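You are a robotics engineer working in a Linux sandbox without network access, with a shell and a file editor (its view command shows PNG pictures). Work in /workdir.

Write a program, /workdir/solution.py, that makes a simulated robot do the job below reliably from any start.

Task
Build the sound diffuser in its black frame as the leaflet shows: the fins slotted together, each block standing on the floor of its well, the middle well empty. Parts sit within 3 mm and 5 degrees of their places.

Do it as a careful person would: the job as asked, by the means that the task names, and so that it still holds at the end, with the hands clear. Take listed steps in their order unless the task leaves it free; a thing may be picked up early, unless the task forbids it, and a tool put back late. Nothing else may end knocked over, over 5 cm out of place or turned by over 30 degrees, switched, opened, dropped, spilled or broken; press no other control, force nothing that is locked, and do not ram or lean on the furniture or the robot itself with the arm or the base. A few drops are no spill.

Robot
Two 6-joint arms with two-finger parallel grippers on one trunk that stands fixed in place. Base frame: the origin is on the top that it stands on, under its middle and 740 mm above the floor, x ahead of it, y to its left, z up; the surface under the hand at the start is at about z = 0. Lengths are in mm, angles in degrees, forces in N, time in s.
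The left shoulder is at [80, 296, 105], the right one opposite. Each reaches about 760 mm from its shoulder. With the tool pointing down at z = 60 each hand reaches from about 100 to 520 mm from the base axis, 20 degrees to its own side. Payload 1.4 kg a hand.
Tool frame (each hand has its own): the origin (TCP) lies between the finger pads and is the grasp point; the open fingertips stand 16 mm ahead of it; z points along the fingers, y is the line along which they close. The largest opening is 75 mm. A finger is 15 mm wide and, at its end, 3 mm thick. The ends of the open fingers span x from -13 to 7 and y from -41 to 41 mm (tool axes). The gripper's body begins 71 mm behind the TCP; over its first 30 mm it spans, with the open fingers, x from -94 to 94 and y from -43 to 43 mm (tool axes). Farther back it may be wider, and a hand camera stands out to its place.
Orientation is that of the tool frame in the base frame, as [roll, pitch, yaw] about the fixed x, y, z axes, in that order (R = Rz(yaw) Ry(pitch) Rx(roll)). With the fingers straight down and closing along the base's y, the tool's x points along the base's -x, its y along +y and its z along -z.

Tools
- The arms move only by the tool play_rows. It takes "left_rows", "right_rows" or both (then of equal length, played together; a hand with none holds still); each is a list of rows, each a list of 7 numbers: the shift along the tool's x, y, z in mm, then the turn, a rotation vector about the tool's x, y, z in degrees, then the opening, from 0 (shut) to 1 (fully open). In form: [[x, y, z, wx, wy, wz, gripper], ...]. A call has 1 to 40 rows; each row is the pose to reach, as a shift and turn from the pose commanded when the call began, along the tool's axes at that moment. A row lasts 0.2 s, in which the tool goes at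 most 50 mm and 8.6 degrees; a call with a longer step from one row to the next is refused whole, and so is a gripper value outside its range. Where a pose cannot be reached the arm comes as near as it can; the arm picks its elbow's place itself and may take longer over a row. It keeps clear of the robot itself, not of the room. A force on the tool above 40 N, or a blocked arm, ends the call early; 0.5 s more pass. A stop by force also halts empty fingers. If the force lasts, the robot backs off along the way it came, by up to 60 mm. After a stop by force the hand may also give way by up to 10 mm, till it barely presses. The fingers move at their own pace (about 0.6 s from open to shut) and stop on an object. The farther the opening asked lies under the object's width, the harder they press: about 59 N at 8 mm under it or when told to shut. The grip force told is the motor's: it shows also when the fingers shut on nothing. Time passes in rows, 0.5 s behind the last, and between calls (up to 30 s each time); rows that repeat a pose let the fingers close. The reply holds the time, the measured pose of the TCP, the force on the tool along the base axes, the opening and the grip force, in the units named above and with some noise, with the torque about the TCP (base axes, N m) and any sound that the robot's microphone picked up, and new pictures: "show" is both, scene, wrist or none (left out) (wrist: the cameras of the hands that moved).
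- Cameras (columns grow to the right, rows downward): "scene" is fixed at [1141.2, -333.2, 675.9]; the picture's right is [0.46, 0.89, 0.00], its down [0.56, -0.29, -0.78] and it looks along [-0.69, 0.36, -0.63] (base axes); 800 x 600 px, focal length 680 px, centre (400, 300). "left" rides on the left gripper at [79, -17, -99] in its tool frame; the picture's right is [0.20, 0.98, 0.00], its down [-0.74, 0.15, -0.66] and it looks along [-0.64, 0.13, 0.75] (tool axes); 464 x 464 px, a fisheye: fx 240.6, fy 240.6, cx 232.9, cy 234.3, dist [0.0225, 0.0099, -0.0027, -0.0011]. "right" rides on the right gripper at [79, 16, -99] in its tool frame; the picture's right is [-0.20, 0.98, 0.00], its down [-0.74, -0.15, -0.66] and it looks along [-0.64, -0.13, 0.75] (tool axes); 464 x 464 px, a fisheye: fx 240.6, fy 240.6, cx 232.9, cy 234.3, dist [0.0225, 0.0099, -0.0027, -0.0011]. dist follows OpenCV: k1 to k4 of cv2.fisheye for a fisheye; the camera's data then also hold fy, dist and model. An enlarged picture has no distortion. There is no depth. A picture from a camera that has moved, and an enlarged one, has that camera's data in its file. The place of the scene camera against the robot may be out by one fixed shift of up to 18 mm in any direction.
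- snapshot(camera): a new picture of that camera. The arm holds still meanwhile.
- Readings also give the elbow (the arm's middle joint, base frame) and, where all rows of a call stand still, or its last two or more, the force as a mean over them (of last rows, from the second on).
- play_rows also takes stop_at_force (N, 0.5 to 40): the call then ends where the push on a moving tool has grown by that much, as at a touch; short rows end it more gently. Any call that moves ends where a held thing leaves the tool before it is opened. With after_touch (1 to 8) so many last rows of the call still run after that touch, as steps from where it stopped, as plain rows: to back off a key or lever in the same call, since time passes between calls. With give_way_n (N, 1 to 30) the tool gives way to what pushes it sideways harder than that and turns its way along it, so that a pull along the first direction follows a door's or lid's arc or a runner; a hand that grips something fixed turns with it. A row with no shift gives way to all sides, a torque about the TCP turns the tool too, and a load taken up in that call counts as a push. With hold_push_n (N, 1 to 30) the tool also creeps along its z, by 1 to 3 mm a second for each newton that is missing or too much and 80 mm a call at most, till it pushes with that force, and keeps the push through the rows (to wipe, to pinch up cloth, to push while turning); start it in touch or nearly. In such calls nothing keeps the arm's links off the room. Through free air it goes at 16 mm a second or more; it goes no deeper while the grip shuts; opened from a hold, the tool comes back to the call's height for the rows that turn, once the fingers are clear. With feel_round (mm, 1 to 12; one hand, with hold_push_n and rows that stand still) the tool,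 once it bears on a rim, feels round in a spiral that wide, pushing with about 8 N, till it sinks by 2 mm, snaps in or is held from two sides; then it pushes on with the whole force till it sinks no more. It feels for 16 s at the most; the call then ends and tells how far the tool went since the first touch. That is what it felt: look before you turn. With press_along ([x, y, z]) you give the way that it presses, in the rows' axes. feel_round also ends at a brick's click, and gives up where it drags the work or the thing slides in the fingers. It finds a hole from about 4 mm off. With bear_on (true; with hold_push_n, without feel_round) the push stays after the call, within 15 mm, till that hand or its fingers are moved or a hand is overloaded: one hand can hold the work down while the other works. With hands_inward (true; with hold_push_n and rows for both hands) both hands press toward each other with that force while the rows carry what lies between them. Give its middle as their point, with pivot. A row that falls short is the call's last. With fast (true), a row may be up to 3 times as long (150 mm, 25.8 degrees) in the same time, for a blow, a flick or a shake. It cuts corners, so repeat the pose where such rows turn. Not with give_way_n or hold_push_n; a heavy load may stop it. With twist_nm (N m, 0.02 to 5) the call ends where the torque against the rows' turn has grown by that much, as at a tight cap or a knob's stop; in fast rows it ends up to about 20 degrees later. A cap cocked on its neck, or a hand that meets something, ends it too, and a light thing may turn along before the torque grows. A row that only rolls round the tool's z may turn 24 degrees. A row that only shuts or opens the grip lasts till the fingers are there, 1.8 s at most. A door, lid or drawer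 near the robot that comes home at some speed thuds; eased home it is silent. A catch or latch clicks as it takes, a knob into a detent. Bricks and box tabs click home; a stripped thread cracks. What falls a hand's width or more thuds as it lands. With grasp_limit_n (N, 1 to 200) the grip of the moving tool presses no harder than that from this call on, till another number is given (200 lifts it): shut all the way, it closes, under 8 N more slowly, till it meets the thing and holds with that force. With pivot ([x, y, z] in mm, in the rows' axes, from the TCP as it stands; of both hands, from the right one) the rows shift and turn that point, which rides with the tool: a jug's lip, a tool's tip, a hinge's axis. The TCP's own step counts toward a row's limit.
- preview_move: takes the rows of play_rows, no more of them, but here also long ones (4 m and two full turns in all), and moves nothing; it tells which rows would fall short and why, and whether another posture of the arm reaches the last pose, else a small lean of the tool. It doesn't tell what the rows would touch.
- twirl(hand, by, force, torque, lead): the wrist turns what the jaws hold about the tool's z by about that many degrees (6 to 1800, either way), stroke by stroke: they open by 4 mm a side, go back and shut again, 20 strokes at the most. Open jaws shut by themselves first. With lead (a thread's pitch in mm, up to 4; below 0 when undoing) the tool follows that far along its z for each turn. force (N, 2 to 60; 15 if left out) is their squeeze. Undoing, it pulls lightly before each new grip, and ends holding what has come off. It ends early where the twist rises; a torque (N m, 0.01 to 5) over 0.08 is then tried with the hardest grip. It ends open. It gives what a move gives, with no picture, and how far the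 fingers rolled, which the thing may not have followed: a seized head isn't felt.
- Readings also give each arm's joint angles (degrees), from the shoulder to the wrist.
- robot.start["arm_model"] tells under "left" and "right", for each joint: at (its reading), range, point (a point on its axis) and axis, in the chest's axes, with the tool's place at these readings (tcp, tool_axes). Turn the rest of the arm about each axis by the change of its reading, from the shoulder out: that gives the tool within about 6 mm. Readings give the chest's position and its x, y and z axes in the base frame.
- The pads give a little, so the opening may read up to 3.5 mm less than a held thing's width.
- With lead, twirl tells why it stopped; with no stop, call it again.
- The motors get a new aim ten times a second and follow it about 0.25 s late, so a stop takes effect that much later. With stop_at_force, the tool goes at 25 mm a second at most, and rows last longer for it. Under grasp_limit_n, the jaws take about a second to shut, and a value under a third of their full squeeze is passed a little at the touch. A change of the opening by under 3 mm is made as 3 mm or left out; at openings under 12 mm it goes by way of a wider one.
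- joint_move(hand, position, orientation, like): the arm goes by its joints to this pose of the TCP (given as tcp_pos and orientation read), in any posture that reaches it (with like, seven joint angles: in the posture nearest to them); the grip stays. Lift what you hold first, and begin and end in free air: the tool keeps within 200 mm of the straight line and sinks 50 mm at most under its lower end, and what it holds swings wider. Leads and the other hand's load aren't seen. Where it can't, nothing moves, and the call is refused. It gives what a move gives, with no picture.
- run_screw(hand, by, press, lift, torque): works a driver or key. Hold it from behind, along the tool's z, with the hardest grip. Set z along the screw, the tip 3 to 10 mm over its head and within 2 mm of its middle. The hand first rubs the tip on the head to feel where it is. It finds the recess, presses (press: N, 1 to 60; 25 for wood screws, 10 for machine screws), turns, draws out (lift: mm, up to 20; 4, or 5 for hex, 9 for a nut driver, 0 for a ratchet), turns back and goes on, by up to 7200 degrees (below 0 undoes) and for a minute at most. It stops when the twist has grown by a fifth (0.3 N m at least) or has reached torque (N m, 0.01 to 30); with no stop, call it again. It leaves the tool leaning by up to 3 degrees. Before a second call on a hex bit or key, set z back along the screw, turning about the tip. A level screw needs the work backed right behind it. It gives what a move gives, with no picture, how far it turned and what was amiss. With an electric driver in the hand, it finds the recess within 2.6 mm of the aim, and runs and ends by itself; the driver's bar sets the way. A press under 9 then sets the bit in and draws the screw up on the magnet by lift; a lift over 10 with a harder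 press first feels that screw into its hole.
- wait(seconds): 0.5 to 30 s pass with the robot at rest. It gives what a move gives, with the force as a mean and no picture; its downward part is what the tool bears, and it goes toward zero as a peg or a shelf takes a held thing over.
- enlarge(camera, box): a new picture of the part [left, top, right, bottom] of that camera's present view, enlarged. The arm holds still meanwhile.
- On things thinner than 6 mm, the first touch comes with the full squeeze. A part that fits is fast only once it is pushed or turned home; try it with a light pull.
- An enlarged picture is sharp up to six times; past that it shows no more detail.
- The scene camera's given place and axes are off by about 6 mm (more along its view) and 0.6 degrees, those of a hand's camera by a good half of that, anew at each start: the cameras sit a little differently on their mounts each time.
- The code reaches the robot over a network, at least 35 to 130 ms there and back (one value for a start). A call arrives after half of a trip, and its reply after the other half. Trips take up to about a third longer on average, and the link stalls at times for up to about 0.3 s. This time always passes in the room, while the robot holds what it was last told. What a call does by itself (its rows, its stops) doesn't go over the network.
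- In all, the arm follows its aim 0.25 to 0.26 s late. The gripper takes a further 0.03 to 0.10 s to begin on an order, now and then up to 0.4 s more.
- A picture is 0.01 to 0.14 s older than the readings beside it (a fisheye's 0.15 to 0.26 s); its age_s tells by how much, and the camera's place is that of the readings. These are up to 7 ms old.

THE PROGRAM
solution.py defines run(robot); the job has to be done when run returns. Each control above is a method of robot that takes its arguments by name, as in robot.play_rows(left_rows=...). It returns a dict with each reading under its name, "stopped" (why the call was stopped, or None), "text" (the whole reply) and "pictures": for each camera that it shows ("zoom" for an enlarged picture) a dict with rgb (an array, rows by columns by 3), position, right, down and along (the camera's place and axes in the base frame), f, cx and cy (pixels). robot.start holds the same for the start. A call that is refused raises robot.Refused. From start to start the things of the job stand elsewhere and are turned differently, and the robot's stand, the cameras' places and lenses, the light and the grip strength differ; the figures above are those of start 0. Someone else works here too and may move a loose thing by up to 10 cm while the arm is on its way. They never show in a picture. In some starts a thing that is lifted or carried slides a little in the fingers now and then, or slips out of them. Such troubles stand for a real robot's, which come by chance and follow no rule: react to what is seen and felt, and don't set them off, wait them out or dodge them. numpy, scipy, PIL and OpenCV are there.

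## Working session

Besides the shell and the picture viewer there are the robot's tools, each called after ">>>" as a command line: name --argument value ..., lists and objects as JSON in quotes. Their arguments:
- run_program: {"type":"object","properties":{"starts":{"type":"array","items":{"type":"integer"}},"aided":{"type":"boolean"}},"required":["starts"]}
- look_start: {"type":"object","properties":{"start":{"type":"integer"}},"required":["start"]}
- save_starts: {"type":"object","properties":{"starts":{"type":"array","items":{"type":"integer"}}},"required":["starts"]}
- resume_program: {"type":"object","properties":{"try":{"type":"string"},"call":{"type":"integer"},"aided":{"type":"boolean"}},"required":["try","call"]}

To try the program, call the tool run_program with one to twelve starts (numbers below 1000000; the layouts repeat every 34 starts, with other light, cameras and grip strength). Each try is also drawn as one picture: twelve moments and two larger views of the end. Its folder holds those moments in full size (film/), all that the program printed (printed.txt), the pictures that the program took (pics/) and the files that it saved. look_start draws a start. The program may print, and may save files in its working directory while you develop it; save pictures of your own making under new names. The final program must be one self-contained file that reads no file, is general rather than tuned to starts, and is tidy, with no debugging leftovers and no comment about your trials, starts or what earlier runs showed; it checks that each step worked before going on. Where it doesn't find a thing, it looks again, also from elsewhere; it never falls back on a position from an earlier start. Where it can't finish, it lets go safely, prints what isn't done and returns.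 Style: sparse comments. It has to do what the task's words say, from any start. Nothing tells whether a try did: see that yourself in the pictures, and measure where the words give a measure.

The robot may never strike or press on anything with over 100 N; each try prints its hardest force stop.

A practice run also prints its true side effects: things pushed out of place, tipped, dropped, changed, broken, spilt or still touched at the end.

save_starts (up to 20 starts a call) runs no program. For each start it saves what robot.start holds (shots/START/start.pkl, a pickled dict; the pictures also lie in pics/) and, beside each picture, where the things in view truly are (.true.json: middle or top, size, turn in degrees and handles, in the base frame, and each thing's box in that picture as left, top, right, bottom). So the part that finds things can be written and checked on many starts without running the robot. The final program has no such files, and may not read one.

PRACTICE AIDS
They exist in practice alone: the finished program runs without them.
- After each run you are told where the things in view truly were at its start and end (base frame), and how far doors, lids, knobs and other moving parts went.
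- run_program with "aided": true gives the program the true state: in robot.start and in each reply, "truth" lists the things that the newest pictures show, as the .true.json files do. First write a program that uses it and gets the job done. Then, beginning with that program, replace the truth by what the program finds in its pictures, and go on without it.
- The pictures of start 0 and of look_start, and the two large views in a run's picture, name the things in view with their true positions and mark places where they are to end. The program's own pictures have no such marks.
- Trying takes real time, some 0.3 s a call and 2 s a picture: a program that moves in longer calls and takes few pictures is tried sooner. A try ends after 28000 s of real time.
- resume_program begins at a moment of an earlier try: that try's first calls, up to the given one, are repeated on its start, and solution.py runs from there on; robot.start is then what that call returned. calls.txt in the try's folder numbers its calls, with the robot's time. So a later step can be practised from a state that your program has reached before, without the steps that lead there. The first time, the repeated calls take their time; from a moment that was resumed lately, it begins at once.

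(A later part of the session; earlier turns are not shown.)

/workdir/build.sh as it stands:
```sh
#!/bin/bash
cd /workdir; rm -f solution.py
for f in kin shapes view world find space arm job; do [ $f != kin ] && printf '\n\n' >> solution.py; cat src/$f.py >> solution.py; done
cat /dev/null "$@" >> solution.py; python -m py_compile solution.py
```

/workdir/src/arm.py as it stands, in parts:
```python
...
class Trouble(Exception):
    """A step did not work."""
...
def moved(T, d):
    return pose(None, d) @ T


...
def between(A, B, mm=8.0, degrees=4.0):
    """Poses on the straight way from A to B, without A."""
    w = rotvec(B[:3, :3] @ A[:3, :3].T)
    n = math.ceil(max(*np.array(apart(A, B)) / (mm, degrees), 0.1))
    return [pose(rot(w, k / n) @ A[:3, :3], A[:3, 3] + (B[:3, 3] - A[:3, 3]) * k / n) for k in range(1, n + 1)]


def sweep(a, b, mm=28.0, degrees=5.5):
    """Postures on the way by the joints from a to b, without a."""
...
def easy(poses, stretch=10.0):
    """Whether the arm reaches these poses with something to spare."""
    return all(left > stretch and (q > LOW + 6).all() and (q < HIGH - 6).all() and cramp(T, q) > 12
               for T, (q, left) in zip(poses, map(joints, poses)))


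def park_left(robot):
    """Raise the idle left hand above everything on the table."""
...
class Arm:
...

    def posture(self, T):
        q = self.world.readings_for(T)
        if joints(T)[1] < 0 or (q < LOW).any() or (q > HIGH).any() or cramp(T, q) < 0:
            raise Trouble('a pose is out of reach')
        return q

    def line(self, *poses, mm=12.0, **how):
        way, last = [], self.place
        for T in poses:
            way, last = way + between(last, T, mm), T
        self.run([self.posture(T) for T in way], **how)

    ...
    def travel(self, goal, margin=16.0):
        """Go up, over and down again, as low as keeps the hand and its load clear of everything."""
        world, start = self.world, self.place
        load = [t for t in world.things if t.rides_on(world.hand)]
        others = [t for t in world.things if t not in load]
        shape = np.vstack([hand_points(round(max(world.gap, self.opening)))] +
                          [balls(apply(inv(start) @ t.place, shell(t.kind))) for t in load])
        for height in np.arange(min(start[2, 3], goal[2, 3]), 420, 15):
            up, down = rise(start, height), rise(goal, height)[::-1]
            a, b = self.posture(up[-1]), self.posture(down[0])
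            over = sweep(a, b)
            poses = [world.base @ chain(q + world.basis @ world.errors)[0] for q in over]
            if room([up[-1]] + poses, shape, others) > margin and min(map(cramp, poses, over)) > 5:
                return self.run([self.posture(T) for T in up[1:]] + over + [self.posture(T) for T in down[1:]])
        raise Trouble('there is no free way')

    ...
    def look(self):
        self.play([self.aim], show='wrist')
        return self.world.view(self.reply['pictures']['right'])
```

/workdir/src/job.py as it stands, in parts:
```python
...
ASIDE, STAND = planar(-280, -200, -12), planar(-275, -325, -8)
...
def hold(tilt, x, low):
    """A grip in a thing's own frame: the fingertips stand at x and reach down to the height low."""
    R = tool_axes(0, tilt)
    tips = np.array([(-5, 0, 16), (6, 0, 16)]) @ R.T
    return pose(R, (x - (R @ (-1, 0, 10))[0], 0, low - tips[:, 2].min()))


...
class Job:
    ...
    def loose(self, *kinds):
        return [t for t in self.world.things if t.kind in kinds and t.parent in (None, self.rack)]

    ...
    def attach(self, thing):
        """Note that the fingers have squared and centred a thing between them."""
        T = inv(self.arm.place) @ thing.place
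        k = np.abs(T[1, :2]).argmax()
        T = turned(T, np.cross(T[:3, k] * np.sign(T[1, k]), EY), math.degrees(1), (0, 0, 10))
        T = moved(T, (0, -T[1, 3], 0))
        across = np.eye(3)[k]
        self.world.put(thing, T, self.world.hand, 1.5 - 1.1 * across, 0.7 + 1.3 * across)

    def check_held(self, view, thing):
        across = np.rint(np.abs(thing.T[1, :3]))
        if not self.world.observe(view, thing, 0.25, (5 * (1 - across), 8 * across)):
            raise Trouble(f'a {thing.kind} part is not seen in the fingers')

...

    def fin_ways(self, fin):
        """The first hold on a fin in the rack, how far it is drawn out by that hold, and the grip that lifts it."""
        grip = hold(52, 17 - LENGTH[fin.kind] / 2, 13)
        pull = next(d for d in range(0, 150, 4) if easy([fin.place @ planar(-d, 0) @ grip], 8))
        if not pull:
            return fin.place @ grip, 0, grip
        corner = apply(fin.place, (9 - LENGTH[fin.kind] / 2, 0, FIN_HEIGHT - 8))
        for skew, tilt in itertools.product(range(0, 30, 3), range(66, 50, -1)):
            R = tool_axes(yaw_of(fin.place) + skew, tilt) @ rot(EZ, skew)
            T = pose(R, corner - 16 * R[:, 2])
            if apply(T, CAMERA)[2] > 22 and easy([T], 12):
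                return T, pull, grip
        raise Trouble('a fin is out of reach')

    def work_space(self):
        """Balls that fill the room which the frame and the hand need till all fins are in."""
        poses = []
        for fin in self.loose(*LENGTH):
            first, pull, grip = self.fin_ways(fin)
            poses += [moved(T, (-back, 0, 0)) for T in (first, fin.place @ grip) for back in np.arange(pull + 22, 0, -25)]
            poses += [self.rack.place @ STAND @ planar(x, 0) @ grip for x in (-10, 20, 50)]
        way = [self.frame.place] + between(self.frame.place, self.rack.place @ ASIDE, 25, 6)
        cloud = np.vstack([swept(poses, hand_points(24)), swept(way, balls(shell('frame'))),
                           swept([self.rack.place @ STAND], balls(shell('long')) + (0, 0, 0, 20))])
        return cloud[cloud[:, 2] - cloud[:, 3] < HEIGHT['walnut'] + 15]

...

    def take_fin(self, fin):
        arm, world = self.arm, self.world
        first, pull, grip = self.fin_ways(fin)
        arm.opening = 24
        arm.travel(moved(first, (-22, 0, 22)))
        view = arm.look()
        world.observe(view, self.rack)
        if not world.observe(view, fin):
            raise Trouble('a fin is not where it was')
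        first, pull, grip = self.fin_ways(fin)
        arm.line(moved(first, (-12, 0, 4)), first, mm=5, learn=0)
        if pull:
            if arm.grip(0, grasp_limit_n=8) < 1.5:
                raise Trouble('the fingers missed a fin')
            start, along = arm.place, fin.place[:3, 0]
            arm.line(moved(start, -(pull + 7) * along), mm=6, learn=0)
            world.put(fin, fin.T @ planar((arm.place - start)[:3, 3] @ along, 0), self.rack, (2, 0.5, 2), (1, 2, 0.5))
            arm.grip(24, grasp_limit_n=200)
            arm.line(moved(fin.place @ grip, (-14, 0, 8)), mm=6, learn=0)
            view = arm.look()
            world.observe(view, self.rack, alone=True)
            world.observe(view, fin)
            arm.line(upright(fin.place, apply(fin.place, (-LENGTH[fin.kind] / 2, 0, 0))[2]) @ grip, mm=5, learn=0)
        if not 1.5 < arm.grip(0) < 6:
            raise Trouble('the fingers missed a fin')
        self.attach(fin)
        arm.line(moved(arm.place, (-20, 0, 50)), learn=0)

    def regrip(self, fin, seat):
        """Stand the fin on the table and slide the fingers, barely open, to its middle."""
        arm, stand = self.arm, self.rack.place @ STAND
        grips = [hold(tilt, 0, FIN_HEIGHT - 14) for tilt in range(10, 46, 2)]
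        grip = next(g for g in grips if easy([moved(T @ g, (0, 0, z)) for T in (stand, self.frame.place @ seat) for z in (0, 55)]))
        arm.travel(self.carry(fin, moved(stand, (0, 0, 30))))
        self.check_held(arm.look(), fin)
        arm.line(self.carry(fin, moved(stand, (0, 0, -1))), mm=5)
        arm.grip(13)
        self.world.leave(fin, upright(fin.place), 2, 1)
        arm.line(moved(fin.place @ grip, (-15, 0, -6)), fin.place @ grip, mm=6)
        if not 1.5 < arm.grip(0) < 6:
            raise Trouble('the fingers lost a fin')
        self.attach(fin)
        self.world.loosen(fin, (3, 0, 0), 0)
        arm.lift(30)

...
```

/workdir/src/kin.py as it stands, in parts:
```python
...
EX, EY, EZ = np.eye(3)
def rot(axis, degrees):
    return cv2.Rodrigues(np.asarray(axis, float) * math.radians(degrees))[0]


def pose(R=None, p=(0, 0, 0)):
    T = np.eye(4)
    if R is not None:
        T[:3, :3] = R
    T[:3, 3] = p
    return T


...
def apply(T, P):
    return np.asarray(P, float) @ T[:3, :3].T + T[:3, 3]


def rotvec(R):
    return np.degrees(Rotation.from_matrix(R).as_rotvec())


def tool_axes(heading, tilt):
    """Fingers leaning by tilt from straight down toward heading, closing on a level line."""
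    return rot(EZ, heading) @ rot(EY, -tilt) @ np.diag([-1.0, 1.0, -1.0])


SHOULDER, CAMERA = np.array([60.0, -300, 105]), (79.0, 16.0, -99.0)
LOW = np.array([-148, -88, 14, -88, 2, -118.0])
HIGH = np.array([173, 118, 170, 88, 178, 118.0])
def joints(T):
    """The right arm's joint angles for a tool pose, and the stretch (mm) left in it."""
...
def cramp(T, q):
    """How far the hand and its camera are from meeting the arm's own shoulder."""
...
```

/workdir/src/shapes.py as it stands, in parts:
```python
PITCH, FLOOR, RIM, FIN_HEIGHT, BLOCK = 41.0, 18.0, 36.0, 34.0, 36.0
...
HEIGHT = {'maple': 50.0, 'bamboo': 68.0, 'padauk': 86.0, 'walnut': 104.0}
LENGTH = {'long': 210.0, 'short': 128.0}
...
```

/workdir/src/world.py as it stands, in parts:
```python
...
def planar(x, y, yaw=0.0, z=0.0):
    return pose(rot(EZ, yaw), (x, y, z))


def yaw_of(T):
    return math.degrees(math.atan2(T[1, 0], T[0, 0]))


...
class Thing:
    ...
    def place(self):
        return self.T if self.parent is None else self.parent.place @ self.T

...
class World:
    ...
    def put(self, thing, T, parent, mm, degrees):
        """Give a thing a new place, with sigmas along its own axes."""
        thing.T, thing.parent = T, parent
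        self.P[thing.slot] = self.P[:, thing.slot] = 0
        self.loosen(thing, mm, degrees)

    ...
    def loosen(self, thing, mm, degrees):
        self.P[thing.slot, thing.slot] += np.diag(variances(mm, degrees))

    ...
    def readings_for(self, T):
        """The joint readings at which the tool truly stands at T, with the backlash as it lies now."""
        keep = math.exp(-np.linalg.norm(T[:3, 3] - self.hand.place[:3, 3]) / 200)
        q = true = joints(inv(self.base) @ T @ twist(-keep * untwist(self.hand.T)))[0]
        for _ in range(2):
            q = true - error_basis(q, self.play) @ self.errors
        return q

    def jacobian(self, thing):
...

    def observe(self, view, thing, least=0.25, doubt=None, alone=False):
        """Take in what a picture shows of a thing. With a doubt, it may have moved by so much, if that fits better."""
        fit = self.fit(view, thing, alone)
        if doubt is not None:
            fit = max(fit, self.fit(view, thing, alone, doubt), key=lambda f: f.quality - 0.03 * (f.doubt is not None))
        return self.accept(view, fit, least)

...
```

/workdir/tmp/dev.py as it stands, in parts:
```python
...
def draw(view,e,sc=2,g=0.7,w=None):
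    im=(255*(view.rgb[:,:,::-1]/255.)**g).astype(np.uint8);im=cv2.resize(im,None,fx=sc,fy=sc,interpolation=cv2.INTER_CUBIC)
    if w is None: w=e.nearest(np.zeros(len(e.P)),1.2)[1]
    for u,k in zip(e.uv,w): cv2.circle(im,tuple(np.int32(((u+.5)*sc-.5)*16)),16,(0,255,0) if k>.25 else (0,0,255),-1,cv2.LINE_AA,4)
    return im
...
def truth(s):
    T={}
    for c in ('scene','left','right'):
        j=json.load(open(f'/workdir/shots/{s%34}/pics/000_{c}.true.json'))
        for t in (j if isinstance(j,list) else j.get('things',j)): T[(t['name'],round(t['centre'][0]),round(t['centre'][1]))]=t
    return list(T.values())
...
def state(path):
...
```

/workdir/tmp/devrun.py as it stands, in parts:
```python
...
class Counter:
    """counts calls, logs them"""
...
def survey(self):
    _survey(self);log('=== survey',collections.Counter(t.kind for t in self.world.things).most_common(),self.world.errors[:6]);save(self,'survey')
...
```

```bash
cd /workdir && python - <<'E'
p='src/job.py';s=open(p).read()
a=s.index("    def fin_ways(self, fin):");b=s.index("    def work_space(self):")
s=s[:a]+'''    def fin_ways(self, fin):
        """Poses of the hand: a skew pinch on the corner of a fin, where that has drawn it into reach, and the grip that lifts it."""
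        half = LENGTH[fin.kind] / 2
        grip = hold(54, 17 - half, 13)
        pull = next((d for d in range(0, 120, 3) if easy([fin.place @ planar(-d, 0) @ grip], 5)), None)
        if pull == 0:
            return [fin.place @ grip]

        def pinch(R, back, down):
            return fin.place @ pose(R, (10 - half - back, 0, FIN_HEIGHT - 8 - down) - 16 * R[:, 2])

        for skew, tilt in itertools.product(range(0, 28, 2), range(62, 52, -1)):
            first = pinch(rot(EX, min(skew / 3, 3)) @ tool_axes(skew, tilt), 0, 0)
            if pull and apply(first, CAMERA)[2] > 22 and easy([first], 5):
                return [first, pinch(tool_axes(0, 54), pull + 4, 3), fin.place @ planar(-pull, 0) @ grip]
        raise Trouble('a fin is out of reach')

'''+s[b:]
s=s.replace('''            first, pull, grip = self.fin_ways(fin)
            poses += [moved(T, (-back, 0, 0)) for T in (first, fin.place @ grip) for back in np.arange(pull + 22, 0, -25)]
            poses += [self.rack.place @ STAND @ planar(x, 0) @ grip for x in (-10, 20, 50)]
''','''            poses += [moved(T, (-back, 0, 0)) for T in self.fin_ways(fin) for back in (0, 22)]
            poses += [self.rack.place @ STAND @ hold(54, x - LENGTH[fin.kind] / 2, 13) for x in (5, 35, 65)]
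''')
a=s.index("    def take_fin(self, fin):");b=s.index("    def regrip(self, fin, seat):")
s=s[:a]+'''    def take_fin(self, fin):
        arm, world = self.arm, self.world
        arm.opening = 24
        arm.travel(moved(self.fin_ways(fin)[0], (-22, 0, 22)))
        view = arm.look()
        world.observe(view, self.rack)
        if not world.observe(view, fin):
            raise Trouble('a fin is not where it was')
        first, *draw = self.fin_ways(fin)
        arm.line(moved(first, (-12, 0, 4)), first, mm=5, learn=0)
        if draw:
            if not 1.5 < arm.grip(0) < 10:
                raise Trouble('the fingers missed a fin')
            start = arm.place
            arm.line(draw[0], mm=5, learn=0)
            world.put(fin, fin.T @ planar((arm.place - start)[:3, 3] @ fin.place[:3, 0], 0, 0, -2), self.rack, (2, 0.5, 2), (1, 2, 0.5))
            arm.grip(13)
            arm.line(fin.place @ hold(54, 17 - LENGTH[fin.kind] / 2, 15), mm=4, learn=0)
        if not 1.5 < arm.grip(0) < 6:
            raise Trouble('the fingers missed a fin')
        self.attach(fin)
        self.world.loosen(fin, (1.5, 0, 2), (0, 2, 0))
        arm.line(moved(arm.place, (-20, 0, 50)), learn=0)

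'''+s[b:]
s=s.replace("self.world.put(thing, T, self.world.hand, 1.5 - 1.1 * across, 0.7 + 1.3 * across)","self.world.put(thing, T, self.world.hand, 1.5 - 1.1 * across, 0.7)")
s=s.replace("if not self.world.observe(view, thing, 0.25, (5 * (1 - across), 8 * across)):","if not self.world.observe(view, thing, 0.25, (5 * (1 - across), 8 * across), 0.12):")
s=s.replace("        self.world.loosen(fin, (3, 0, 0), 0)\n","        self.world.loosen(fin, (3, 0, 0), (0, 0.7, 0))\n")
open(p,'w').write(s)
p='src/world.py';s=open(p).read()
s=s.replace('''    def observe(self, view, thing, least=0.25, doubt=None, alone=False):
        """Take in what a picture shows of a thing. With a doubt, it may have moved by so much, if that fits better."""
        fit = self.fit(view, thing, alone)
        if doubt is not None:
            fit = max(fit, self.fit(view, thing, alone, doubt), key=lambda f: f.quality - 0.03 * (f.doubt is not None))
''','''    def observe(self, view, thing, least=0.25, doubt=None, gain=0.03):
        """Take in what a picture shows of a thing. With a doubt, it may have moved by so much, if that fits better by the gain."""
        fit = self.fit(view, thing)
        if doubt is not None:
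            fit = max(fit, self.fit(view, thing, False, doubt), key=lambda f: f.quality - gain * (f.doubt is not None))
''')
open(p,'w').write(s)
p='src/arm.py';s=open(p).read()
s=s.replace('''    def posture(self, T):
        q = self.world.readings_for(T)
        if joints(T)[1] < 0 or (q < LOW).any() or (q > HIGH).any() or cramp(T, q) < 0:
            raise Trouble('a pose is out of reach')
        return q
''','''    def reaches(self, T):
        q = self.world.readings_for(T)
        return joints(T)[1] > 0 and (q > LOW).all() and (q < HIGH).all() and cramp(T, q) > 0

    def posture(self, T):
        if not self.reaches(T):
            raise Trouble('a pose is out of reach')
        return self.world.readings_for(T)
''')
s=s.replace('''            a, b = self.posture(up[-1]), self.posture(down[0])
            over = sweep(a, b)
''','''            if not all(map(self.reaches, up[1:] + down)):
                break
            over = sweep(world.readings_for(up[-1]), world.readings_for(down[0]))
''')
open(p,'w').write(s)
E
cat > tmp/t41.py <<'E'
exec(open('/workdir/tmp/dev.py').read())
for p in ('026_start1/state009.pkl','026_start3/state009.pkl'):
  job=state(p)
  for fin in job.loose('long','short'):
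    W=job.fin_ways(fin);print(fin.kind,fin.place[:2,3],[(T[:3,3].round(0),round(yaw_of(T@pose(rot(EZ,180)))),round(joints(T)[1],1)) for T in W],min(joints(T)[1] for T in between(W[0],W[-1])).round(1))
E
python tmp/t41.py
```

```text
Traceback (most recent call last):
  File "/workdir/tmp/t41.py", line 5, in <module>
    W=job.fin_ways(fin);print(fin.kind,fin.place[:2,3],[(T[:3,3].round(0),round(yaw_of(T@pose(rot(EZ,180)))),round(joints(T)[1],1)) for T in W],min(joints(T)[1] for T in between(W[0],W[-1])).round(1))
                                                                                                                                                ^^^^^^^^^^^^^^^^^^^^^^^^^^^^^^^^^^^^^^^^^^^^^^^^^^^^
AttributeError: 'float' object has no attribute 'round'
```

```bash
cd /workdir && sed -i 's/min(joints(T)\[1\] for T in between(W\[0\],W\[-1\])).round(1)/round(min(joints(T)[1] for T in between(W[0],W[-1])),1)/' tmp/t41.py && python tmp/t41.py
```

```text
short [ 775.11 -109.44] [(array([ 707., -110.,   39.]), 1, 28.9), (array([ 698., -111.,   37.]), 1, 20.6), (array([ 713., -110.,   32.]), 1, 7.6)] 7.6
short [774.57 -71.44] [(array([707., -72.,  39.]), 1, 15.3), (array([686., -73.,  37.]), 1, 17.6), (array([701., -73.,  32.]), 1, 5.1)] 5.1
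short [774.02 -33.45] [(array([706., -36.,  39.]), 3, 5.5), (array([664., -35.,  37.]), 1, 19.5), (array([679., -35.,  32.]), 1, 7.6)] 6.3Traceback (most recent call last):
  File "/workdir/tmp/t41.py", line 5, in <module>
    W=job.fin_ways(fin);print(fin.kind,fin.place[:2,3],[(T[:3,3].round(0),round(yaw_of(T@pose(rot(EZ,180)))),round(joints(T)[1],1)) for T in W],round(min(joints(T)[1] for T in between(W[0],W[-1])),1))
  File "job.py", line 178, in fin_ways
Trouble: a fin is out of reach
```

```bash
cd /workdir && cat > tmp/t43.py <<'E'
exec(open('/workdir/tmp/dev.py').read())
for run in sys.argv[1:]:
  s=int(run.split('start')[1]);fs=sorted(glob.glob(f'runs/{run}/state*.pkl'))
  for f in (fs[0],fs[-1]):
    job=state(f[5:]);w=job.world;tr=truth(s);A=[];B=[]
    for t in job.loose(*HEIGHT):
        c=[u['centre'][:2] for u in tr if t.kind in u['name']]
        if not c: continue
        c=min(c,key=lambda c:math.dist(c,t.place[:2,3]))
        if math.dist(c,t.place[:2,3])<30: A.append(t.place[:2,3]);B.append(c)
    A=np.array(A)-(60,-300);B=np.array(B)-(60,-300);r=job.rack.place[:2,3]-(60,-300)
    ra,rb=np.linalg.norm(A,axis=1),np.linalg.norm(B,axis=1);o=np.argsort(rb)
    print(f[5:],'err',w.errors[:6].round(1),'sag',w.errors[6:9],'base z',w.stand.T[2,3].round(1),rotvec(w.stand.T[:3,:3]),'rack dr',round(np.linalg.norm(r)-math.hypot(700,280),1),'sd',np.sqrt(np.diag(w.jacobian(job.rack)@w.P@w.jacobian(job.rack).T))[0].round(1),'dr',(ra-rb)[o].round(0)[::2])
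E
python tmp/t43.py 026_start1 026_start2 026_start3 026_start4
```

```text
026_start1/state009.pkl err [ 0.  -0.1 -2.5 -2.1  0.2 -0.3] sag [0.07 0.16 0.01] base z 2.1 [-0.26 -0.08 -0.  ] rack dr 14.8 sd 3.4 dr [ 8. 12. 12.  8.  7.]
026_start1/state091.pkl err [ 0.   0.  -1.9 -3.1  0.  -0.2] sag [0.04 0.22 0.23] base z 4.9 [-0.05  0.08 -0.  ] rack dr 16.2 sd 1.2 dr [10. 14. 14. 11. 10.]
026_start2/state009.pkl err [ 0.   0.4 -0.8 -0.9 -0.9  0. ] sag [0.03 0.2  0.04] base z 3.6 [ 0.08 -0.6  -0.  ] rack dr 3.6 sd 3.2 dr [4. 3. 4. 5. 5.]
026_start2/state113.pkl err [ 0.   0.3 -1.1 -0.7 -1.  -0.5] sag [0.03 0.16 0.28] base z 2.3 [ 0.09 -0.44 -0.  ] rack dr 3.9 sd 1.1 dr [3. 4. 3. 4.]
026_start3/state009.pkl err [-0.  -0.6 -0.5  1.9 -0.7  1.7] sag [0.03 0.19 0.15] base z 1.9 [-0.63 -0.31 -0.  ] rack dr -6.6 sd 3.1 dr [-1. -3. -7. -5. -5.]
026_start3/state212.pkl err [ 0.  -0.3 -1.   1.6 -0.9  1.7] sag [0.02 0.24 0.44] base z -0.6 [-0.15 -0.34 -0.  ] rack dr -6.5 sd 0.9 dr [-1. -2. -4. -2.]
026_start4/state009.pkl err [-0.  -0.2 -0.8  0.8 -0.5 -2.2] sag [ 0.06  0.17 -0.03] base z 2.0 [-0.35 -0.47 -0.  ] rack dr -0.4 sd 3.6 dr [-2.  0.  2. -0.  0.]
026_start4/state213.pkl err [-0.  -0.1 -0.3  0.8 -0.6 -2.7] sag [ 0.05 -0.01  0.66] base z -0.8 [-0.04 -0.44  0.  ] rack dr -2.5 sd 0.8 dr [-1. -3. -2. -1.]
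```

```bash
cd /workdir && cat > tmp/exp12.py <<'E'
def main(robot):
    job=Job(Counter(robot));park_left(job.arm.robot);job.survey()
E
./build.sh tmp/devrun.py tmp/exp12.py
```

```text
(no output)
```

>>> run_program --starts '[35,69,6,7,10,12,13,14,15,16]'

```text
start 35: the program ran to its end; ended at 18 s after 9 calls; force stops 0; side effects: none; picture: runs/027_start35/film.png
truly, at the start (base frame, mm): diffuser frame middle [513.0, -19.0, 18.0], turned -5.0 degrees; long fin middle [760.0, 37.0, 22.0], turned 0.0 degrees; long fin middle [760.0, 75.0, 22.0], turned 0.0 degrees; short fin middle [760.0, -115.0, 22.0], turned 0.0 degrees; short fin middle [760.0, -77.0, 22.0], turned 0.0 degrees; short fin middle [760.0, -39.0, 22.0], turned 0.0 degrees; short fin middle [760.0, -1.0, 22.0], turned 0.0 degrees; maple diffuser block middle [310.0, -174.0, 25.0], turned 34.0 degrees; maple diffuser block middle [245.0, -181.0, 25.0], turned 0.0 degrees; maple diffuser block middle [173.0, -186.0, 25.0], turned 22.0 degrees; maple diffuser block middle [324.0, -103.0, 25.0], turned 17.0 degrees; bamboo diffuser block middle [273.0, -44.0, 34.0], turned -5.0 degrees; bamboo diffuser block middle [270.0, 88.0, 34.0], turned -35.0 degrees; bamboo diffuser block middle [123.0, -122.0, 34.0], turned -20.0 degrees; padauk diffuser block middle [338.0, 21.0, 43.0], turned -2.0 degrees; padauk diffuser block middle [280.0, 20.0, 43.0], turned -1.0 degrees
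truly, at the end (base frame, mm): diffuser frame middle [513.0, -19.0, 18.0], turned -5.0 degrees; long fin middle [760.0, 37.0, 22.0], turned 0.0 degrees; long fin middle [760.0, 75.0, 22.0], turned 0.0 degrees; short fin middle [760.0, -115.0, 22.0], turned 0.0 degrees; short fin middle [760.0, -77.0, 22.0], turned 0.0 degrees; short fin middle [760.0, -39.0, 22.0], turned 0.0 degrees; short fin middle [760.0, -1.0, 22.0], turned 0.0 degrees; maple diffuser block middle [310.0, -174.0, 25.0], turned 34.0 degrees; maple diffuser block middle [245.0, -181.0, 25.0], turned 0.0 degrees; maple diffuser block middle [173.0, -186.0, 25.0], turned 22.0 degrees; maple diffuser block middle [324.0, -103.0, 25.0], turned 17.0 degrees; bamboo diffuser block middle [273.0, -44.0, 34.0], turned -5.0 degrees; bamboo diffuser block middle [270.0, 88.0, 34.0], turned -35.0 degrees; bamboo diffuser block middle [123.0, -122.0, 34.0], turned -20.0 degrees; padauk diffuser block middle [338.0, 21.0, 43.0], turned -2.0 degrees; padauk diffuser block middle [280.0, 20.0, 43.0], turned -1.0 degrees

start 69: the program ran to its end; ended at 18 s after 9 calls; force stops 0; side effects: none; picture: runs/027_start69/film.png
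truly, at the start (base frame, mm): diffuser frame middle [513.0, -19.0, 18.0], turned -5.0 degrees; long fin middle [760.0, 37.0, 22.0], turned 0.0 degrees; long fin middle [760.0, 75.0, 22.0], turned 0.0 degrees; short fin middle [760.0, -115.0, 22.0], turned 0.0 degrees; short fin middle [760.0, -77.0, 22.0], turned 0.0 degrees; short fin middle [760.0, -39.0, 22.0], turned 0.0 degrees; short fin middle [760.0, -1.0, 22.0], turned 0.0 degrees; maple diffuser block middle [310.0, -174.0, 25.0], turned 34.0 degrees; maple diffuser block middle [245.0, -181.0, 25.0], turned 0.0 degrees; maple diffuser block middle [173.0, -186.0, 25.0], turned 22.0 degrees; maple diffuser block middle [324.0, -103.0, 25.0], turned 17.0 degrees; bamboo diffuser block middle [273.0, -44.0, 34.0], turned -5.0 degrees; bamboo diffuser block middle [270.0, 88.0, 34.0], turned -35.0 degrees; bamboo diffuser block middle [123.0, -122.0, 34.0], turned -20.0 degrees; padauk diffuser block middle [338.0, 21.0, 43.0], turned -2.0 degrees; padauk diffuser block middle [280.0, 20.0, 43.0], turned -1.0 degrees
truly, at the end (base frame, mm): diffuser frame middle [513.0, -19.0, 18.0], turned -5.0 degrees; long fin middle [760.0, 37.0, 22.0], turned 0.0 degrees; long fin middle [760.0, 75.0, 22.0], turned 0.0 degrees; short fin middle [760.0, -115.0, 22.0], turned 0.0 degrees; short fin middle [760.0, -77.0, 22.0], turned 0.0 degrees; short fin middle [760.0, -39.0, 22.0], turned 0.0 degrees; short fin middle [760.0, -1.0, 22.0], turned 0.0 degrees; maple diffuser block middle [310.0, -174.0, 25.0], turned 34.0 degrees; maple diffuser block middle [245.0, -181.0, 25.0], turned 0.0 degrees; maple diffuser block middle [173.0, -186.0, 25.0], turned 22.0 degrees; maple diffuser block middle [324.0,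 -103.0, 25.0], turned 17.0 degrees; bamboo diffuser block middle [273.0, -44.0, 34.0], turned -5.0 degrees; bamboo diffuser block middle [270.0, 88.0, 34.0], turned -35.0 degrees; padauk diffuser block middle [338.0, 21.0, 43.0], turned -2.0 degrees; padauk diffuser block middle [280.0, 20.0, 43.0], turned -1.0 degrees; padauk diffuser block middle [169.0, 20.0, 43.0], turned 7.0 degrees

start 6: the program ran to its end; ended at 19 s after 9 calls; force stops 0; side effects: none; picture: runs/027_start6/film.png
truly, at the start (base frame, mm): diffuser frame middle [495.0, -100.0, 18.0], turned 0.0 degrees; long fin middle [760.0, 37.0, 22.0], turned 0.0 degrees; long fin middle [760.0, 75.0, 22.0], turned 0.0 degrees; short fin middle [760.0, -115.0, 22.0], turned 0.0 degrees; short fin middle [760.0, -77.0, 22.0], turned 0.0 degrees; short fin middle [760.0, -39.0, 22.0], turned 0.0 degrees; short fin middle [760.0, -1.0, 22.0], turned 0.0 degrees; maple diffuser block middle [376.0, -226.0, 25.0], turned 19.0 degrees; maple diffuser block middle [308.0, -120.0, 25.0], turned 1.0 degrees; maple diffuser block middle [248.0, -175.0, 25.0], turned -11.0 degrees; maple diffuser block middle [347.0, -66.0, 25.0], turned -1.0 degrees; bamboo diffuser block middle [255.0, -44.0, 34.0], turned -18.0 degrees; bamboo diffuser block middle [182.0, -47.0, 34.0], turned 6.0 degrees; bamboo diffuser block middle [103.0, 7.0, 34.0], turned -29.0 degrees; padauk diffuser block middle [323.0, 14.0, 43.0], turned 12.0 degrees; padauk diffuser block middle [262.0, 28.0, 43.0], turned -5.0 degrees
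truly, at the end (base frame, mm): diffuser frame middle [495.0, -100.0, 18.0], turned 0.0 degrees; long fin middle [760.0, 37.0, 22.0], turned 0.0 degrees; long fin middle [760.0, 75.0, 22.0], turned 0.0 degrees; short fin middle [760.0, -115.0, 22.0], turned 0.0 degrees; short fin middle [760.0, -77.0, 22.0], turned 0.0 degrees; short fin middle [760.0, -39.0, 22.0], turned 0.0 degrees; short fin middle [760.0, -1.0, 22.0], turned 0.0 degrees; maple diffuser block middle [376.0, -226.0, 25.0], turned 19.0 degrees; maple diffuser block middle [308.0, -120.0, 25.0], turned 1.0 degrees; maple diffuser block middle [248.0, -175.0, 25.0], turned -11.0 degrees; maple diffuser block middle [347.0, -66.0, 25.0], turned -1.0 degrees; bamboo diffuser block middle [255.0, -44.0, 34.0], turned -18.0 degrees; padauk diffuser block middle [323.0, 14.0, 43.0], turned 12.0 degrees; padauk diffuser block middle [262.0, 28.0, 43.0], turned -5.0 degrees; padauk diffuser block middle [183.0, 41.0, 43.0], turned 21.0 degrees; walnut diffuser block middle [135.0, 135.0, 52.0], turned 3.0 degrees

start 7: the program ran to its end; ended at 18 s after 9 calls; force stops 0; side effects: none; picture: runs/027_start7/film.png
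truly, at the start (base frame, mm): diffuser frame middle [512.0, -30.0, 18.0], turned 9.0 degrees; long fin middle [760.0, 37.0, 22.0], turned 0.0 degrees; long fin middle [760.0, 75.0, 22.0], turned 0.0 degrees; short fin middle [760.0, -115.0, 22.0], turned 0.0 degrees; short fin middle [760.0, -77.0, 22.0], turned 0.0 degrees; short fin middle [760.0, -39.0, 22.0], turned 0.0 degrees; short fin middle [760.0, -1.0, 22.0], turned 0.0 degrees; maple diffuser block middle [411.0, -215.0, 25.0], turned 32.0 degrees; maple diffuser block middle [297.0, -174.0, 25.0], turned -25.0 degrees; maple diffuser block middle [204.0, -163.0, 25.0], turned -2.0 degrees; maple diffuser block middle [327.0, -75.0, 25.0], turned 4.0 degrees; bamboo diffuser block middle [269.0, -49.0, 34.0], turned 4.0 degrees; bamboo diffuser block middle [181.0, -28.0, 34.0], turned 4.0 degrees; bamboo diffuser block middle [112.0, -80.0, 34.0], turned -34.0 degrees; padauk diffuser block middle [322.0, 60.0, 43.0], turned 13.0 degrees; padauk diffuser block middle [256.0, 90.0, 43.0], turned 13.0 degrees
truly, at the end (base frame, mm): diffuser frame middle [512.0, -30.0, 18.0], turned 9.0 degrees; long fin middle [760.0, 37.0, 22.0], turned 0.0 degrees; long fin middle [760.0, 75.0, 22.0], turned 0.0 degrees; short fin middle [760.0, -115.0, 22.0], turned 0.0 degrees; short fin middle [760.0, -77.0, 22.0], turned 0.0 degrees; short fin middle [760.0, -39.0, 22.0], turned 0.0 degrees; short fin middle [760.0, -1.0, 22.0], turned 0.0 degrees; maple diffuser block middle [411.0, -215.0, 25.0], turned 32.0 degrees; maple diffuser block middle [297.0, -174.0, 25.0], turned -25.0 degrees; maple diffuser block middle [204.0, -163.0, 25.0], turned -2.0 degrees; maple diffuser block middle [327.0, -75.0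, 25.0], turned 4.0 degrees; bamboo diffuser block middle [269.0, -49.0, 34.0], turned 4.0 degrees; bamboo diffuser block middle [112.0, -80.0, 34.0], turned -34.0 degrees; padauk diffuser block middle [322.0, 60.0, 43.0], turned 13.0 degrees; padauk diffuser block middle [256.0, 90.0, 43.0], turned 13.0 degrees; padauk diffuser block middle [188.0, 39.0, 43.0], turned -14.0 degrees

start 10: the program ran to its end; ended at 18 s after 9 calls; force stops 0; side effects: none; picture: runs/027_start10/film.png
truly, at the start (base frame, mm): diffuser frame middle [522.0, -17.0, 18.0], turned 1.0 degrees; long fin middle [760.0, 37.0, 22.0], turned 0.0 degrees; long fin middle [760.0, 75.0, 22.0], turned 0.0 degrees; short fin middle [760.0, -115.0, 22.0], turned 0.0 degrees; short fin middle [760.0, -77.0, 22.0], turned 0.0 degrees; short fin middle [760.0, -39.0, 22.0], turned 0.0 degrees; short fin middle [760.0, -1.0, 22.0], turned 0.0 degrees; maple diffuser block middle [418.0, -200.0, 25.0], turned 4.0 degrees; maple diffuser block middle [338.0, -184.0, 25.0], turned -10.0 degrees; maple diffuser block middle [308.0, -115.0, 25.0], turned 8.0 degrees; maple diffuser block middle [418.0, -135.0, 25.0], turned -18.0 degrees; bamboo diffuser block middle [251.0, -12.0, 34.0], turned 6.0 degrees; bamboo diffuser block middle [194.0, -26.0, 34.0], turned -6.0 degrees; bamboo diffuser block middle [86.0, 16.0, 34.0], turned 27.0 degrees; padauk diffuser block middle [320.0, 21.0, 43.0], turned 8.0 degrees; padauk diffuser block middle [338.0, 88.0, 43.0], turned 3.0 degrees
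truly, at the end (base frame, mm): diffuser frame middle [522.0, -17.0, 18.0], turned 1.0 degrees; long fin middle [760.0, 37.0, 22.0], turned 0.0 degrees; long fin middle [760.0, 75.0, 22.0], turned 0.0 degrees; short fin middle [760.0, -115.0, 22.0], turned 0.0 degrees; short fin middle [760.0, -77.0, 22.0], turned 0.0 degrees; short fin middle [760.0, -39.0, 22.0], turned 0.0 degrees; short fin middle [760.0, -1.0, 22.0], turned 0.0 degrees; maple diffuser block middle [418.0, -200.0, 25.0], turned 4.0 degrees; maple diffuser block middle [338.0, -184.0, 25.0], turned -10.0 degrees; maple diffuser block middle [308.0, -115.0, 25.0], turned 8.0 degrees; maple diffuser block middle [418.0, -135.0, 25.0], turned -18.0 degrees; bamboo diffuser block middle [251.0, -12.0, 34.0], turned 6.0 degrees; padauk diffuser block middle [320.0, 21.0, 43.0], turned 8.0 degrees; padauk diffuser block middle [338.0, 88.0, 43.0], turned 3.0 degrees; padauk diffuser block middle [216.0, 47.0, 43.0], turned 14.0 degrees; walnut diffuser block middle [119.0, 82.0, 52.0], turned -23.0 degrees

start 12: the program ran to its end; ended at 18 s after 9 calls; force stops 0; side effects: none; picture: runs/027_start12/film.png
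truly, at the start (base frame, mm): diffuser frame middle [516.0, -17.0, 18.0], turned -3.0 degrees; long fin middle [760.0, 37.0, 22.0], turned 0.0 degrees; long fin middle [760.0, 75.0, 22.0], turned 0.0 degrees; short fin middle [760.0, -115.0, 22.0], turned 0.0 degrees; short fin middle [760.0, -77.0, 22.0], turned 0.0 degrees; short fin middle [760.0, -39.0, 22.0], turned 0.0 degrees; short fin middle [760.0, -1.0, 22.0], turned 0.0 degrees; maple diffuser block middle [345.0, -130.0, 25.0], turned -28.0 degrees; maple diffuser block middle [264.0, -160.0, 25.0], turned 15.0 degrees; maple diffuser block middle [276.0, -230.0, 25.0], turned 6.0 degrees; maple diffuser block middle [353.0, -40.0, 25.0], turned 3.0 degrees; bamboo diffuser block middle [274.0, -44.0, 34.0], turned -3.0 degrees; bamboo diffuser block middle [192.0, -31.0, 34.0], turned -37.0 degrees; bamboo diffuser block middle [96.0, -54.0, 34.0], turned -20.0 degrees; padauk diffuser block middle [325.0, 28.0, 43.0], turned -10.0 degrees; padauk diffuser block middle [258.0, 48.0, 43.0], turned 15.0 degrees
truly, at the end (base frame, mm): diffuser frame middle [516.0, -17.0, 18.0], turned -3.0 degrees; long fin middle [760.0, 37.0, 22.0], turned 0.0 degrees; long fin middle [760.0, 75.0, 22.0], turned 0.0 degrees; short fin middle [760.0, -115.0, 22.0], turned 0.0 degrees; short fin middle [760.0, -77.0, 22.0], turned 0.0 degrees; short fin middle [760.0, -39.0, 22.0], turned 0.0 degrees; short fin middle [760.0, -1.0, 22.0], turned 0.0 degrees; maple diffuser block middle [345.0, -130.0, 25.0], turned -28.0 degrees; maple diffuser block middle [264.0, -160.0, 25.0], turned 15.0 degrees; maple diffuser block middle [276.0, -230.0, 25.0], turned 6.0 degrees; maple diffuser block middle [353.0,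 -40.0, 25.0], turned 3.0 degrees; bamboo diffuser block middle [274.0, -44.0, 34.0], turned -3.0 degrees; bamboo diffuser block middle [192.0, -31.0, 34.0], turned -37.0 degrees; bamboo diffuser block middle [96.0, -54.0, 34.0], turned -20.0 degrees; padauk diffuser block middle [325.0, 28.0, 43.0], turned -10.0 degrees; padauk diffuser block middle [258.0, 48.0, 43.0], turned 15.0 degrees

start 13: the program ran to its end; ended at 19 s after 9 calls; force stops 0; side effects: none; picture: runs/027_start13/film.png
truly, at the start (base frame, mm): diffuser frame middle [504.0, -54.0, 18.0], turned -11.0 degrees; long fin middle [760.0, 37.0, 22.0], turned 0.0 degrees; long fin middle [760.0, 75.0, 22.0], turned 0.0 degrees; short fin middle [760.0, -115.0, 22.0], turned 0.0 degrees; short fin middle [760.0, -77.0, 22.0], turned 0.0 degrees; short fin middle [760.0, -39.0, 22.0], turned 0.0 degrees; short fin middle [760.0, -1.0, 22.0], turned 0.0 degrees; maple diffuser block middle [333.0, -147.0, 25.0], turned -11.0 degrees; maple diffuser block middle [327.0, -208.0, 25.0], turned -5.0 degrees; maple diffuser block middle [211.0, -159.0, 25.0], turned -13.0 degrees; maple diffuser block middle [335.0, -61.0, 25.0], turned 5.0 degrees; bamboo diffuser block middle [261.0, -50.0, 34.0], turned 14.0 degrees; bamboo diffuser block middle [185.0, -55.0, 34.0], turned -11.0 degrees; bamboo diffuser block middle [93.0, -118.0, 34.0], turned 40.0 degrees; padauk diffuser block middle [339.0, 24.0, 43.0], turned 9.0 degrees; padauk diffuser block middle [275.0, 41.0, 43.0], turned 2.0 degrees
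truly, at the end (base frame, mm): diffuser frame middle [504.0, -54.0, 18.0], turned -11.0 degrees; long fin middle [760.0, 37.0, 22.0], turned 0.0 degrees; long fin middle [760.0, 75.0, 22.0], turned 0.0 degrees; short fin middle [760.0, -115.0, 22.0], turned 0.0 degrees; short fin middle [760.0, -77.0, 22.0], turned 0.0 degrees; short fin middle [760.0, -39.0, 22.0], turned 0.0 degrees; short fin middle [760.0, -1.0, 22.0], turned 0.0 degrees; maple diffuser block middle [333.0, -147.0, 25.0], turned -11.0 degrees; maple diffuser block middle [327.0, -208.0, 25.0], turned -5.0 degrees; maple diffuser block middle [211.0, -159.0, 25.0], turned -13.0 degrees; maple diffuser block middle [335.0, -61.0, 25.0], turned 5.0 degrees; bamboo diffuser block middle [261.0, -50.0, 34.0], turned 14.0 degrees; bamboo diffuser block middle [185.0, -55.0, 34.0], turned -11.0 degrees; bamboo diffuser block middle [93.0, -118.0, 34.0], turned 40.0 degrees; padauk diffuser block middle [339.0, 24.0, 43.0], turned 9.0 degrees; padauk diffuser block middle [275.0, 41.0, 43.0], turned 2.0 degrees

start 14: the program ran to its end; ended at 19 s after 9 calls; force stops 0; side effects: none; picture: runs/027_start14/film.png
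truly, at the start (base frame, mm): diffuser frame middle [495.0, -33.0, 18.0], turned 2.0 degrees; long fin middle [760.0, 37.0, 22.0], turned 0.0 degrees; long fin middle [760.0, 75.0, 22.0], turned 0.0 degrees; short fin middle [760.0, -115.0, 22.0], turned 0.0 degrees; short fin middle [760.0, -77.0, 22.0], turned 0.0 degrees; short fin middle [760.0, -39.0, 22.0], turned 0.0 degrees; short fin middle [760.0, -1.0, 22.0], turned 0.0 degrees; maple diffuser block middle [399.0, -239.0, 25.0], turned -7.0 degrees; maple diffuser block middle [365.0, -159.0, 25.0], turned 25.0 degrees; maple diffuser block middle [297.0, -107.0, 25.0], turned 8.0 degrees; maple diffuser block middle [333.0, -39.0, 25.0], turned 5.0 degrees; bamboo diffuser block middle [258.0, -52.0, 34.0], turned 4.0 degrees; bamboo diffuser block middle [289.0, -170.0, 34.0], turned -34.0 degrees; bamboo diffuser block middle [109.0, -133.0, 34.0], turned 29.0 degrees; padauk diffuser block middle [338.0, 24.0, 43.0], turned -7.0 degrees; padauk diffuser block middle [252.0, 39.0, 43.0], turned -1.0 degrees
truly, at the end (base frame, mm): diffuser frame middle [495.0, -33.0, 18.0], turned 2.0 degrees; long fin middle [760.0, 37.0, 22.0], turned 0.0 degrees; long fin middle [760.0, 75.0, 22.0], turned 0.0 degrees; short fin middle [760.0, -115.0, 22.0], turned 0.0 degrees; short fin middle [760.0, -77.0, 22.0], turned 0.0 degrees; short fin middle [760.0, -39.0, 22.0], turned 0.0 degrees; short fin middle [760.0, -1.0, 22.0], turned 0.0 degrees; maple diffuser block middle [399.0, -239.0, 25.0], turned -7.0 degrees; maple diffuser block middle [365.0, -159.0, 25.0], turned 25.0 degrees; maple diffuser block middle [297.0, -107.0, 25.0], turned 8.0 degrees; maple diffuser block middle [333.0, -39.0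, 25.0], turned 5.0 degrees; bamboo diffuser block middle [258.0, -52.0, 34.0], turned 4.0 degrees; bamboo diffuser block middle [289.0, -170.0, 34.0], turned -34.0 degrees; bamboo diffuser block middle [109.0, -133.0, 34.0], turned 29.0 degrees; padauk diffuser block middle [338.0, 24.0, 43.0], turned -7.0 degrees; padauk diffuser block middle [252.0, 39.0, 43.0], turned -1.0 degrees

start 15: the program ran to its end; ended at 19 s after 9 calls; force stops 0; side effects: none; picture: runs/027_start15/film.png
truly, at the start (base frame, mm): diffuser frame middle [526.0, -79.0, 18.0], turned 4.0 degrees; long fin middle [760.0, 37.0, 22.0], turned 0.0 degrees; long fin middle [760.0, 75.0, 22.0], turned 0.0 degrees; short fin middle [760.0, -115.0, 22.0], turned 0.0 degrees; short fin middle [760.0, -77.0, 22.0], turned 0.0 degrees; short fin middle [760.0, -39.0, 22.0], turned 0.0 degrees; short fin middle [760.0, -1.0, 22.0], turned 0.0 degrees; maple diffuser block middle [320.0, -157.0, 25.0], turned 20.0 degrees; maple diffuser block middle [389.0, -208.0, 25.0], turned -23.0 degrees; maple diffuser block middle [324.0, -240.0, 25.0], turned -3.0 degrees; maple diffuser block middle [324.0, -81.0, 25.0], turned 6.0 degrees; bamboo diffuser block middle [249.0, -50.0, 34.0], turned 7.0 degrees; bamboo diffuser block middle [194.0, -43.0, 34.0], turned -4.0 degrees; bamboo diffuser block middle [188.0, 80.0, 34.0], turned 7.0 degrees; padauk diffuser block middle [325.0, 21.0, 43.0], turned -5.0 degrees; padauk diffuser block middle [260.0, 27.0, 43.0], turned -4.0 degrees
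truly, at the end (base frame, mm): diffuser frame middle [526.0, -79.0, 18.0], turned 4.0 degrees; long fin middle [760.0, 37.0, 22.0], turned 0.0 degrees; long fin middle [760.0, 75.0, 22.0], turned 0.0 degrees; short fin middle [760.0, -115.0, 22.0], turned 0.0 degrees; short fin middle [760.0, -77.0, 22.0], turned 0.0 degrees; short fin middle [760.0, -39.0, 22.0], turned 0.0 degrees; short fin middle [760.0, -1.0, 22.0], turned 0.0 degrees; maple diffuser block middle [320.0, -157.0, 25.0], turned 20.0 degrees; maple diffuser block middle [389.0, -208.0, 25.0], turned -23.0 degrees; maple diffuser block middle [324.0, -240.0, 25.0], turned -3.0 degrees; maple diffuser block middle [324.0, -81.0, 25.0], turned 6.0 degrees; bamboo diffuser block middle [249.0, -50.0, 34.0], turned 7.0 degrees; bamboo diffuser block middle [188.0, 80.0, 34.0], turned 7.0 degrees; padauk diffuser block middle [325.0, 21.0, 43.0], turned -5.0 degrees; padauk diffuser block middle [260.0, 27.0, 43.0], turned -4.0 degrees; padauk diffuser block middle [177.0, 14.0, 43.0], turned 1.0 degrees

start 16: the program ran to its end; ended at 19 s after 9 calls; force stops 0; side effects: none; picture: runs/027_start16/film.png
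truly, at the start (base frame, mm): diffuser frame middle [502.0, -71.0, 18.0], turned 9.0 degrees; long fin middle [760.0, 37.0, 22.0], turned 0.0 degrees; long fin middle [760.0, 75.0, 22.0], turned 0.0 degrees; short fin middle [760.0, -115.0, 22.0], turned 0.0 degrees; short fin middle [760.0, -77.0, 22.0], turned 0.0 degrees; short fin middle [760.0, -39.0, 22.0], turned 0.0 degrees; short fin middle [760.0, -1.0, 22.0], turned 0.0 degrees; maple diffuser block middle [367.0, -206.0, 25.0], turned 12.0 degrees; maple diffuser block middle [330.0, -101.0, 25.0], turned 12.0 degrees; maple diffuser block middle [168.0, -88.0, 25.0], turned -29.0 degrees; maple diffuser block middle [338.0, -21.0, 25.0], turned 6.0 degrees; bamboo diffuser block middle [262.0, -25.0, 34.0], turned -10.0 degrees; bamboo diffuser block middle [292.0, -173.0, 34.0], turned 7.0 degrees; bamboo diffuser block middle [102.0, -34.0, 34.0], turned 5.0 degrees; padauk diffuser block middle [384.0, 64.0, 43.0], turned 30.0 degrees; padauk diffuser block middle [255.0, 48.0, 43.0], turned -33.0 degrees
truly, at the end (base frame, mm): diffuser frame middle [502.0, -71.0, 18.0], turned 9.0 degrees; long fin middle [760.0, 37.0, 22.0], turned 0.0 degrees; long fin middle [760.0, 75.0, 22.0], turned 0.0 degrees; short fin middle [760.0, -115.0, 22.0], turned 0.0 degrees; short fin middle [760.0, -77.0, 22.0], turned 0.0 degrees; short fin middle [760.0, -39.0, 22.0], turned 0.0 degrees; short fin middle [760.0, -1.0, 22.0], turned 0.0 degrees; maple diffuser block middle [367.0, -206.0, 25.0], turned 12.0 degrees; maple diffuser block middle [330.0, -101.0, 25.0], turned 12.0 degrees; maple diffuser block middle [338.0, -21.0, 25.0], turned 6.0 degrees; bamboo diffuser block middle [262.0, -25.0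, 34.0], turned -10.0 degrees; bamboo diffuser block middle [292.0, -173.0, 34.0], turned 7.0 degrees; padauk diffuser block middle [384.0, 64.0, 43.0], turned 30.0 degrees; padauk diffuser block middle [255.0, 48.0, 43.0], turned -33.0 degrees; padauk diffuser block middle [195.0, 31.0, 43.0], turned -1.0 degrees; walnut diffuser block middle [129.0, 47.0, 52.0], turned 29.0 degrees
```

```bash
cd /workdir && python tmp/t43.py $(ls runs | grep 027_) | awk 'NR%2==1' | sed 's/  */ /g' | cut -c1-200; grep -h "=== survey" runs/027_*/log.txt | cut -c1-140 | sort | uniq -c
```

```text
027_start10/state009.pkl err [ 0. -0.8 -0.6 1.7 -0.5 -0.2] sag [0.06 0.22 0.17] base z -0.5 [-0.91 -0.84 0. ] rack dr -8.3 sd 3.3 dr [ -9. -8. -6. -9. -22.]
027_start12/state009.pkl err [-0. -1. -0.2 2.7 0.3 1.5] sag [ 0.05 0.19 -0.02] base z 1.9 [-0.29 0.19 -0. ] rack dr -9.4 sd 3.4 dr [-12. -0. -10. -9. -7.]
027_start13/state009.pkl err [ 0. 0.2 -1.1 0.5 1.2 -0.4] sag [ 0.05 0.17 -0.1 ] base z 2.2 [-0.17 -0.61 0. ] rack dr 0.2 sd 3.3 dr [-0. -1. -2. -2. 0.]
027_start14/state009.pkl err [-0. -1. 0.3 3.5 1. 1.5] sag [0.04 0.19 0.11] base z 1.7 [-0.89 -0.32 0. ] rack dr -15.2 sd 3.2 dr [ -2. -13. -16. -12. -11.]
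027_start15/state009.pkl err [-0. 0.3 -1. 0. 0. -0.2] sag [ 0.04 0.19 -0.09] base z 2.4 [-0.18 -0.63 -0. ] rack dr 1.3 sd 3.4 dr [-1. -1. 0. 2. 2.]
027_start16/state009.pkl err [-0. -0.2 -0.8 1.5 1.8 0.8] sag [0.05 0.26 0.02] base z 3.4 [-0.24 -0.39 0. ] rack dr -5.3 sd 3.3 dr [-4. -0. -6. -5. -4.]
027_start35/state009.pkl err [ 0. -0.2 -2.1 -2.1 0.2 0. ] sag [ 0.05 0.15 -0.02] base z 1.9 [-0.1 0.06 -0. ] rack dr 14.8 sd 3.4 dr [ 8. 11. 12. 8. 7.]
027_start6/state009.pkl err [-0. -0.1 -0.6 0.9 0.5 -4.8] sag [ 0.06 0.25 -0.1 ] base z 1.8 [-0.22 -0.85 0. ] rack dr -5.3 sd 3.5 dr [-7. -6. -3. -5. -3.]
027_start69/state009.pkl err [ 0. 0.2 -2.4 -2.2 0.3 -0. ] sag [ 0.05 0.13 -0.02] base z 1.6 [-0.23 -0.13 -0. ] rack dr 14.9 sd 3.4 dr [ 8. 12. 12. 8. 7.]
027_start7/state009.pkl err [ 0. -0.1 -2.3 -2.4 -0.4 4.3] sag [0.04 0.16 0.08] base z 0.7 [-0.1 0.12 -0. ] rack dr 16.8 sd 3.3 dr [12. 14. 11. 16. 11.]
     10 === survey [('short', 4), ('maple', 4), ('walnut', 4), ('bamboo', 3), ('padauk', 3), ('long', 2), ('frame', 1), ('rack', 1), ('leaflet', 1)]
```

```bash
cd /workdir && cat > tmp/t41.py <<'E'
exec(open('/workdir/tmp/dev.py').read())
for name,end in (('long75',(655,75)),('s-1',(696,-1)),('s-39',(696,-39))):
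 for shift in (0,10,17,24):
  res=[]
  for depth,low,st,cam in ((10,8,5,22),(8,7,2.5,21)):
    corner=np.array([end[0]+depth,end[1],39-low]);u=(corner-SHOULDER)[:2];corner[:2]+=shift*u/np.linalg.norm(u)
    for share in (0.5,1):
        for skew,tilt in itertools.product(range(0,45,1),range(72,52,-1)):
            roll=share*math.degrees(math.atan(math.sin(math.radians(skew))/math.tan(math.radians(tilt))))+3
            R=rot(EX,roll)@tool_axes(skew,tilt);T=pose(R,corner-16*R[:,2])
            if apply(T,CAMERA)[2]>cam and joints(T)[1]>st: res.append((round(roll),skew,tilt));break
        else: res.append(None)
  print(name,shift,res)
E
python tmp/t41.py
```

```text
Traceback (most recent call last):
  File "/workdir/tmp/t41.py", line 6, in <module>
    corner=np.array([end[0]+depth,end[1],39-low]);u=(corner-SHOULDER)[:2];corner[:2]+=shift*u/np.linalg.norm(u)
                                                                          ^^^^^^^^^^^^^^^^^^^^^^^^^^^^^^^^^^^^^
numpy._core._exceptions._UFuncOutputCastingError: Cannot cast ufunc 'add' output from dtype('float64') to dtype('int64') with casting rule 'same_kind'
```

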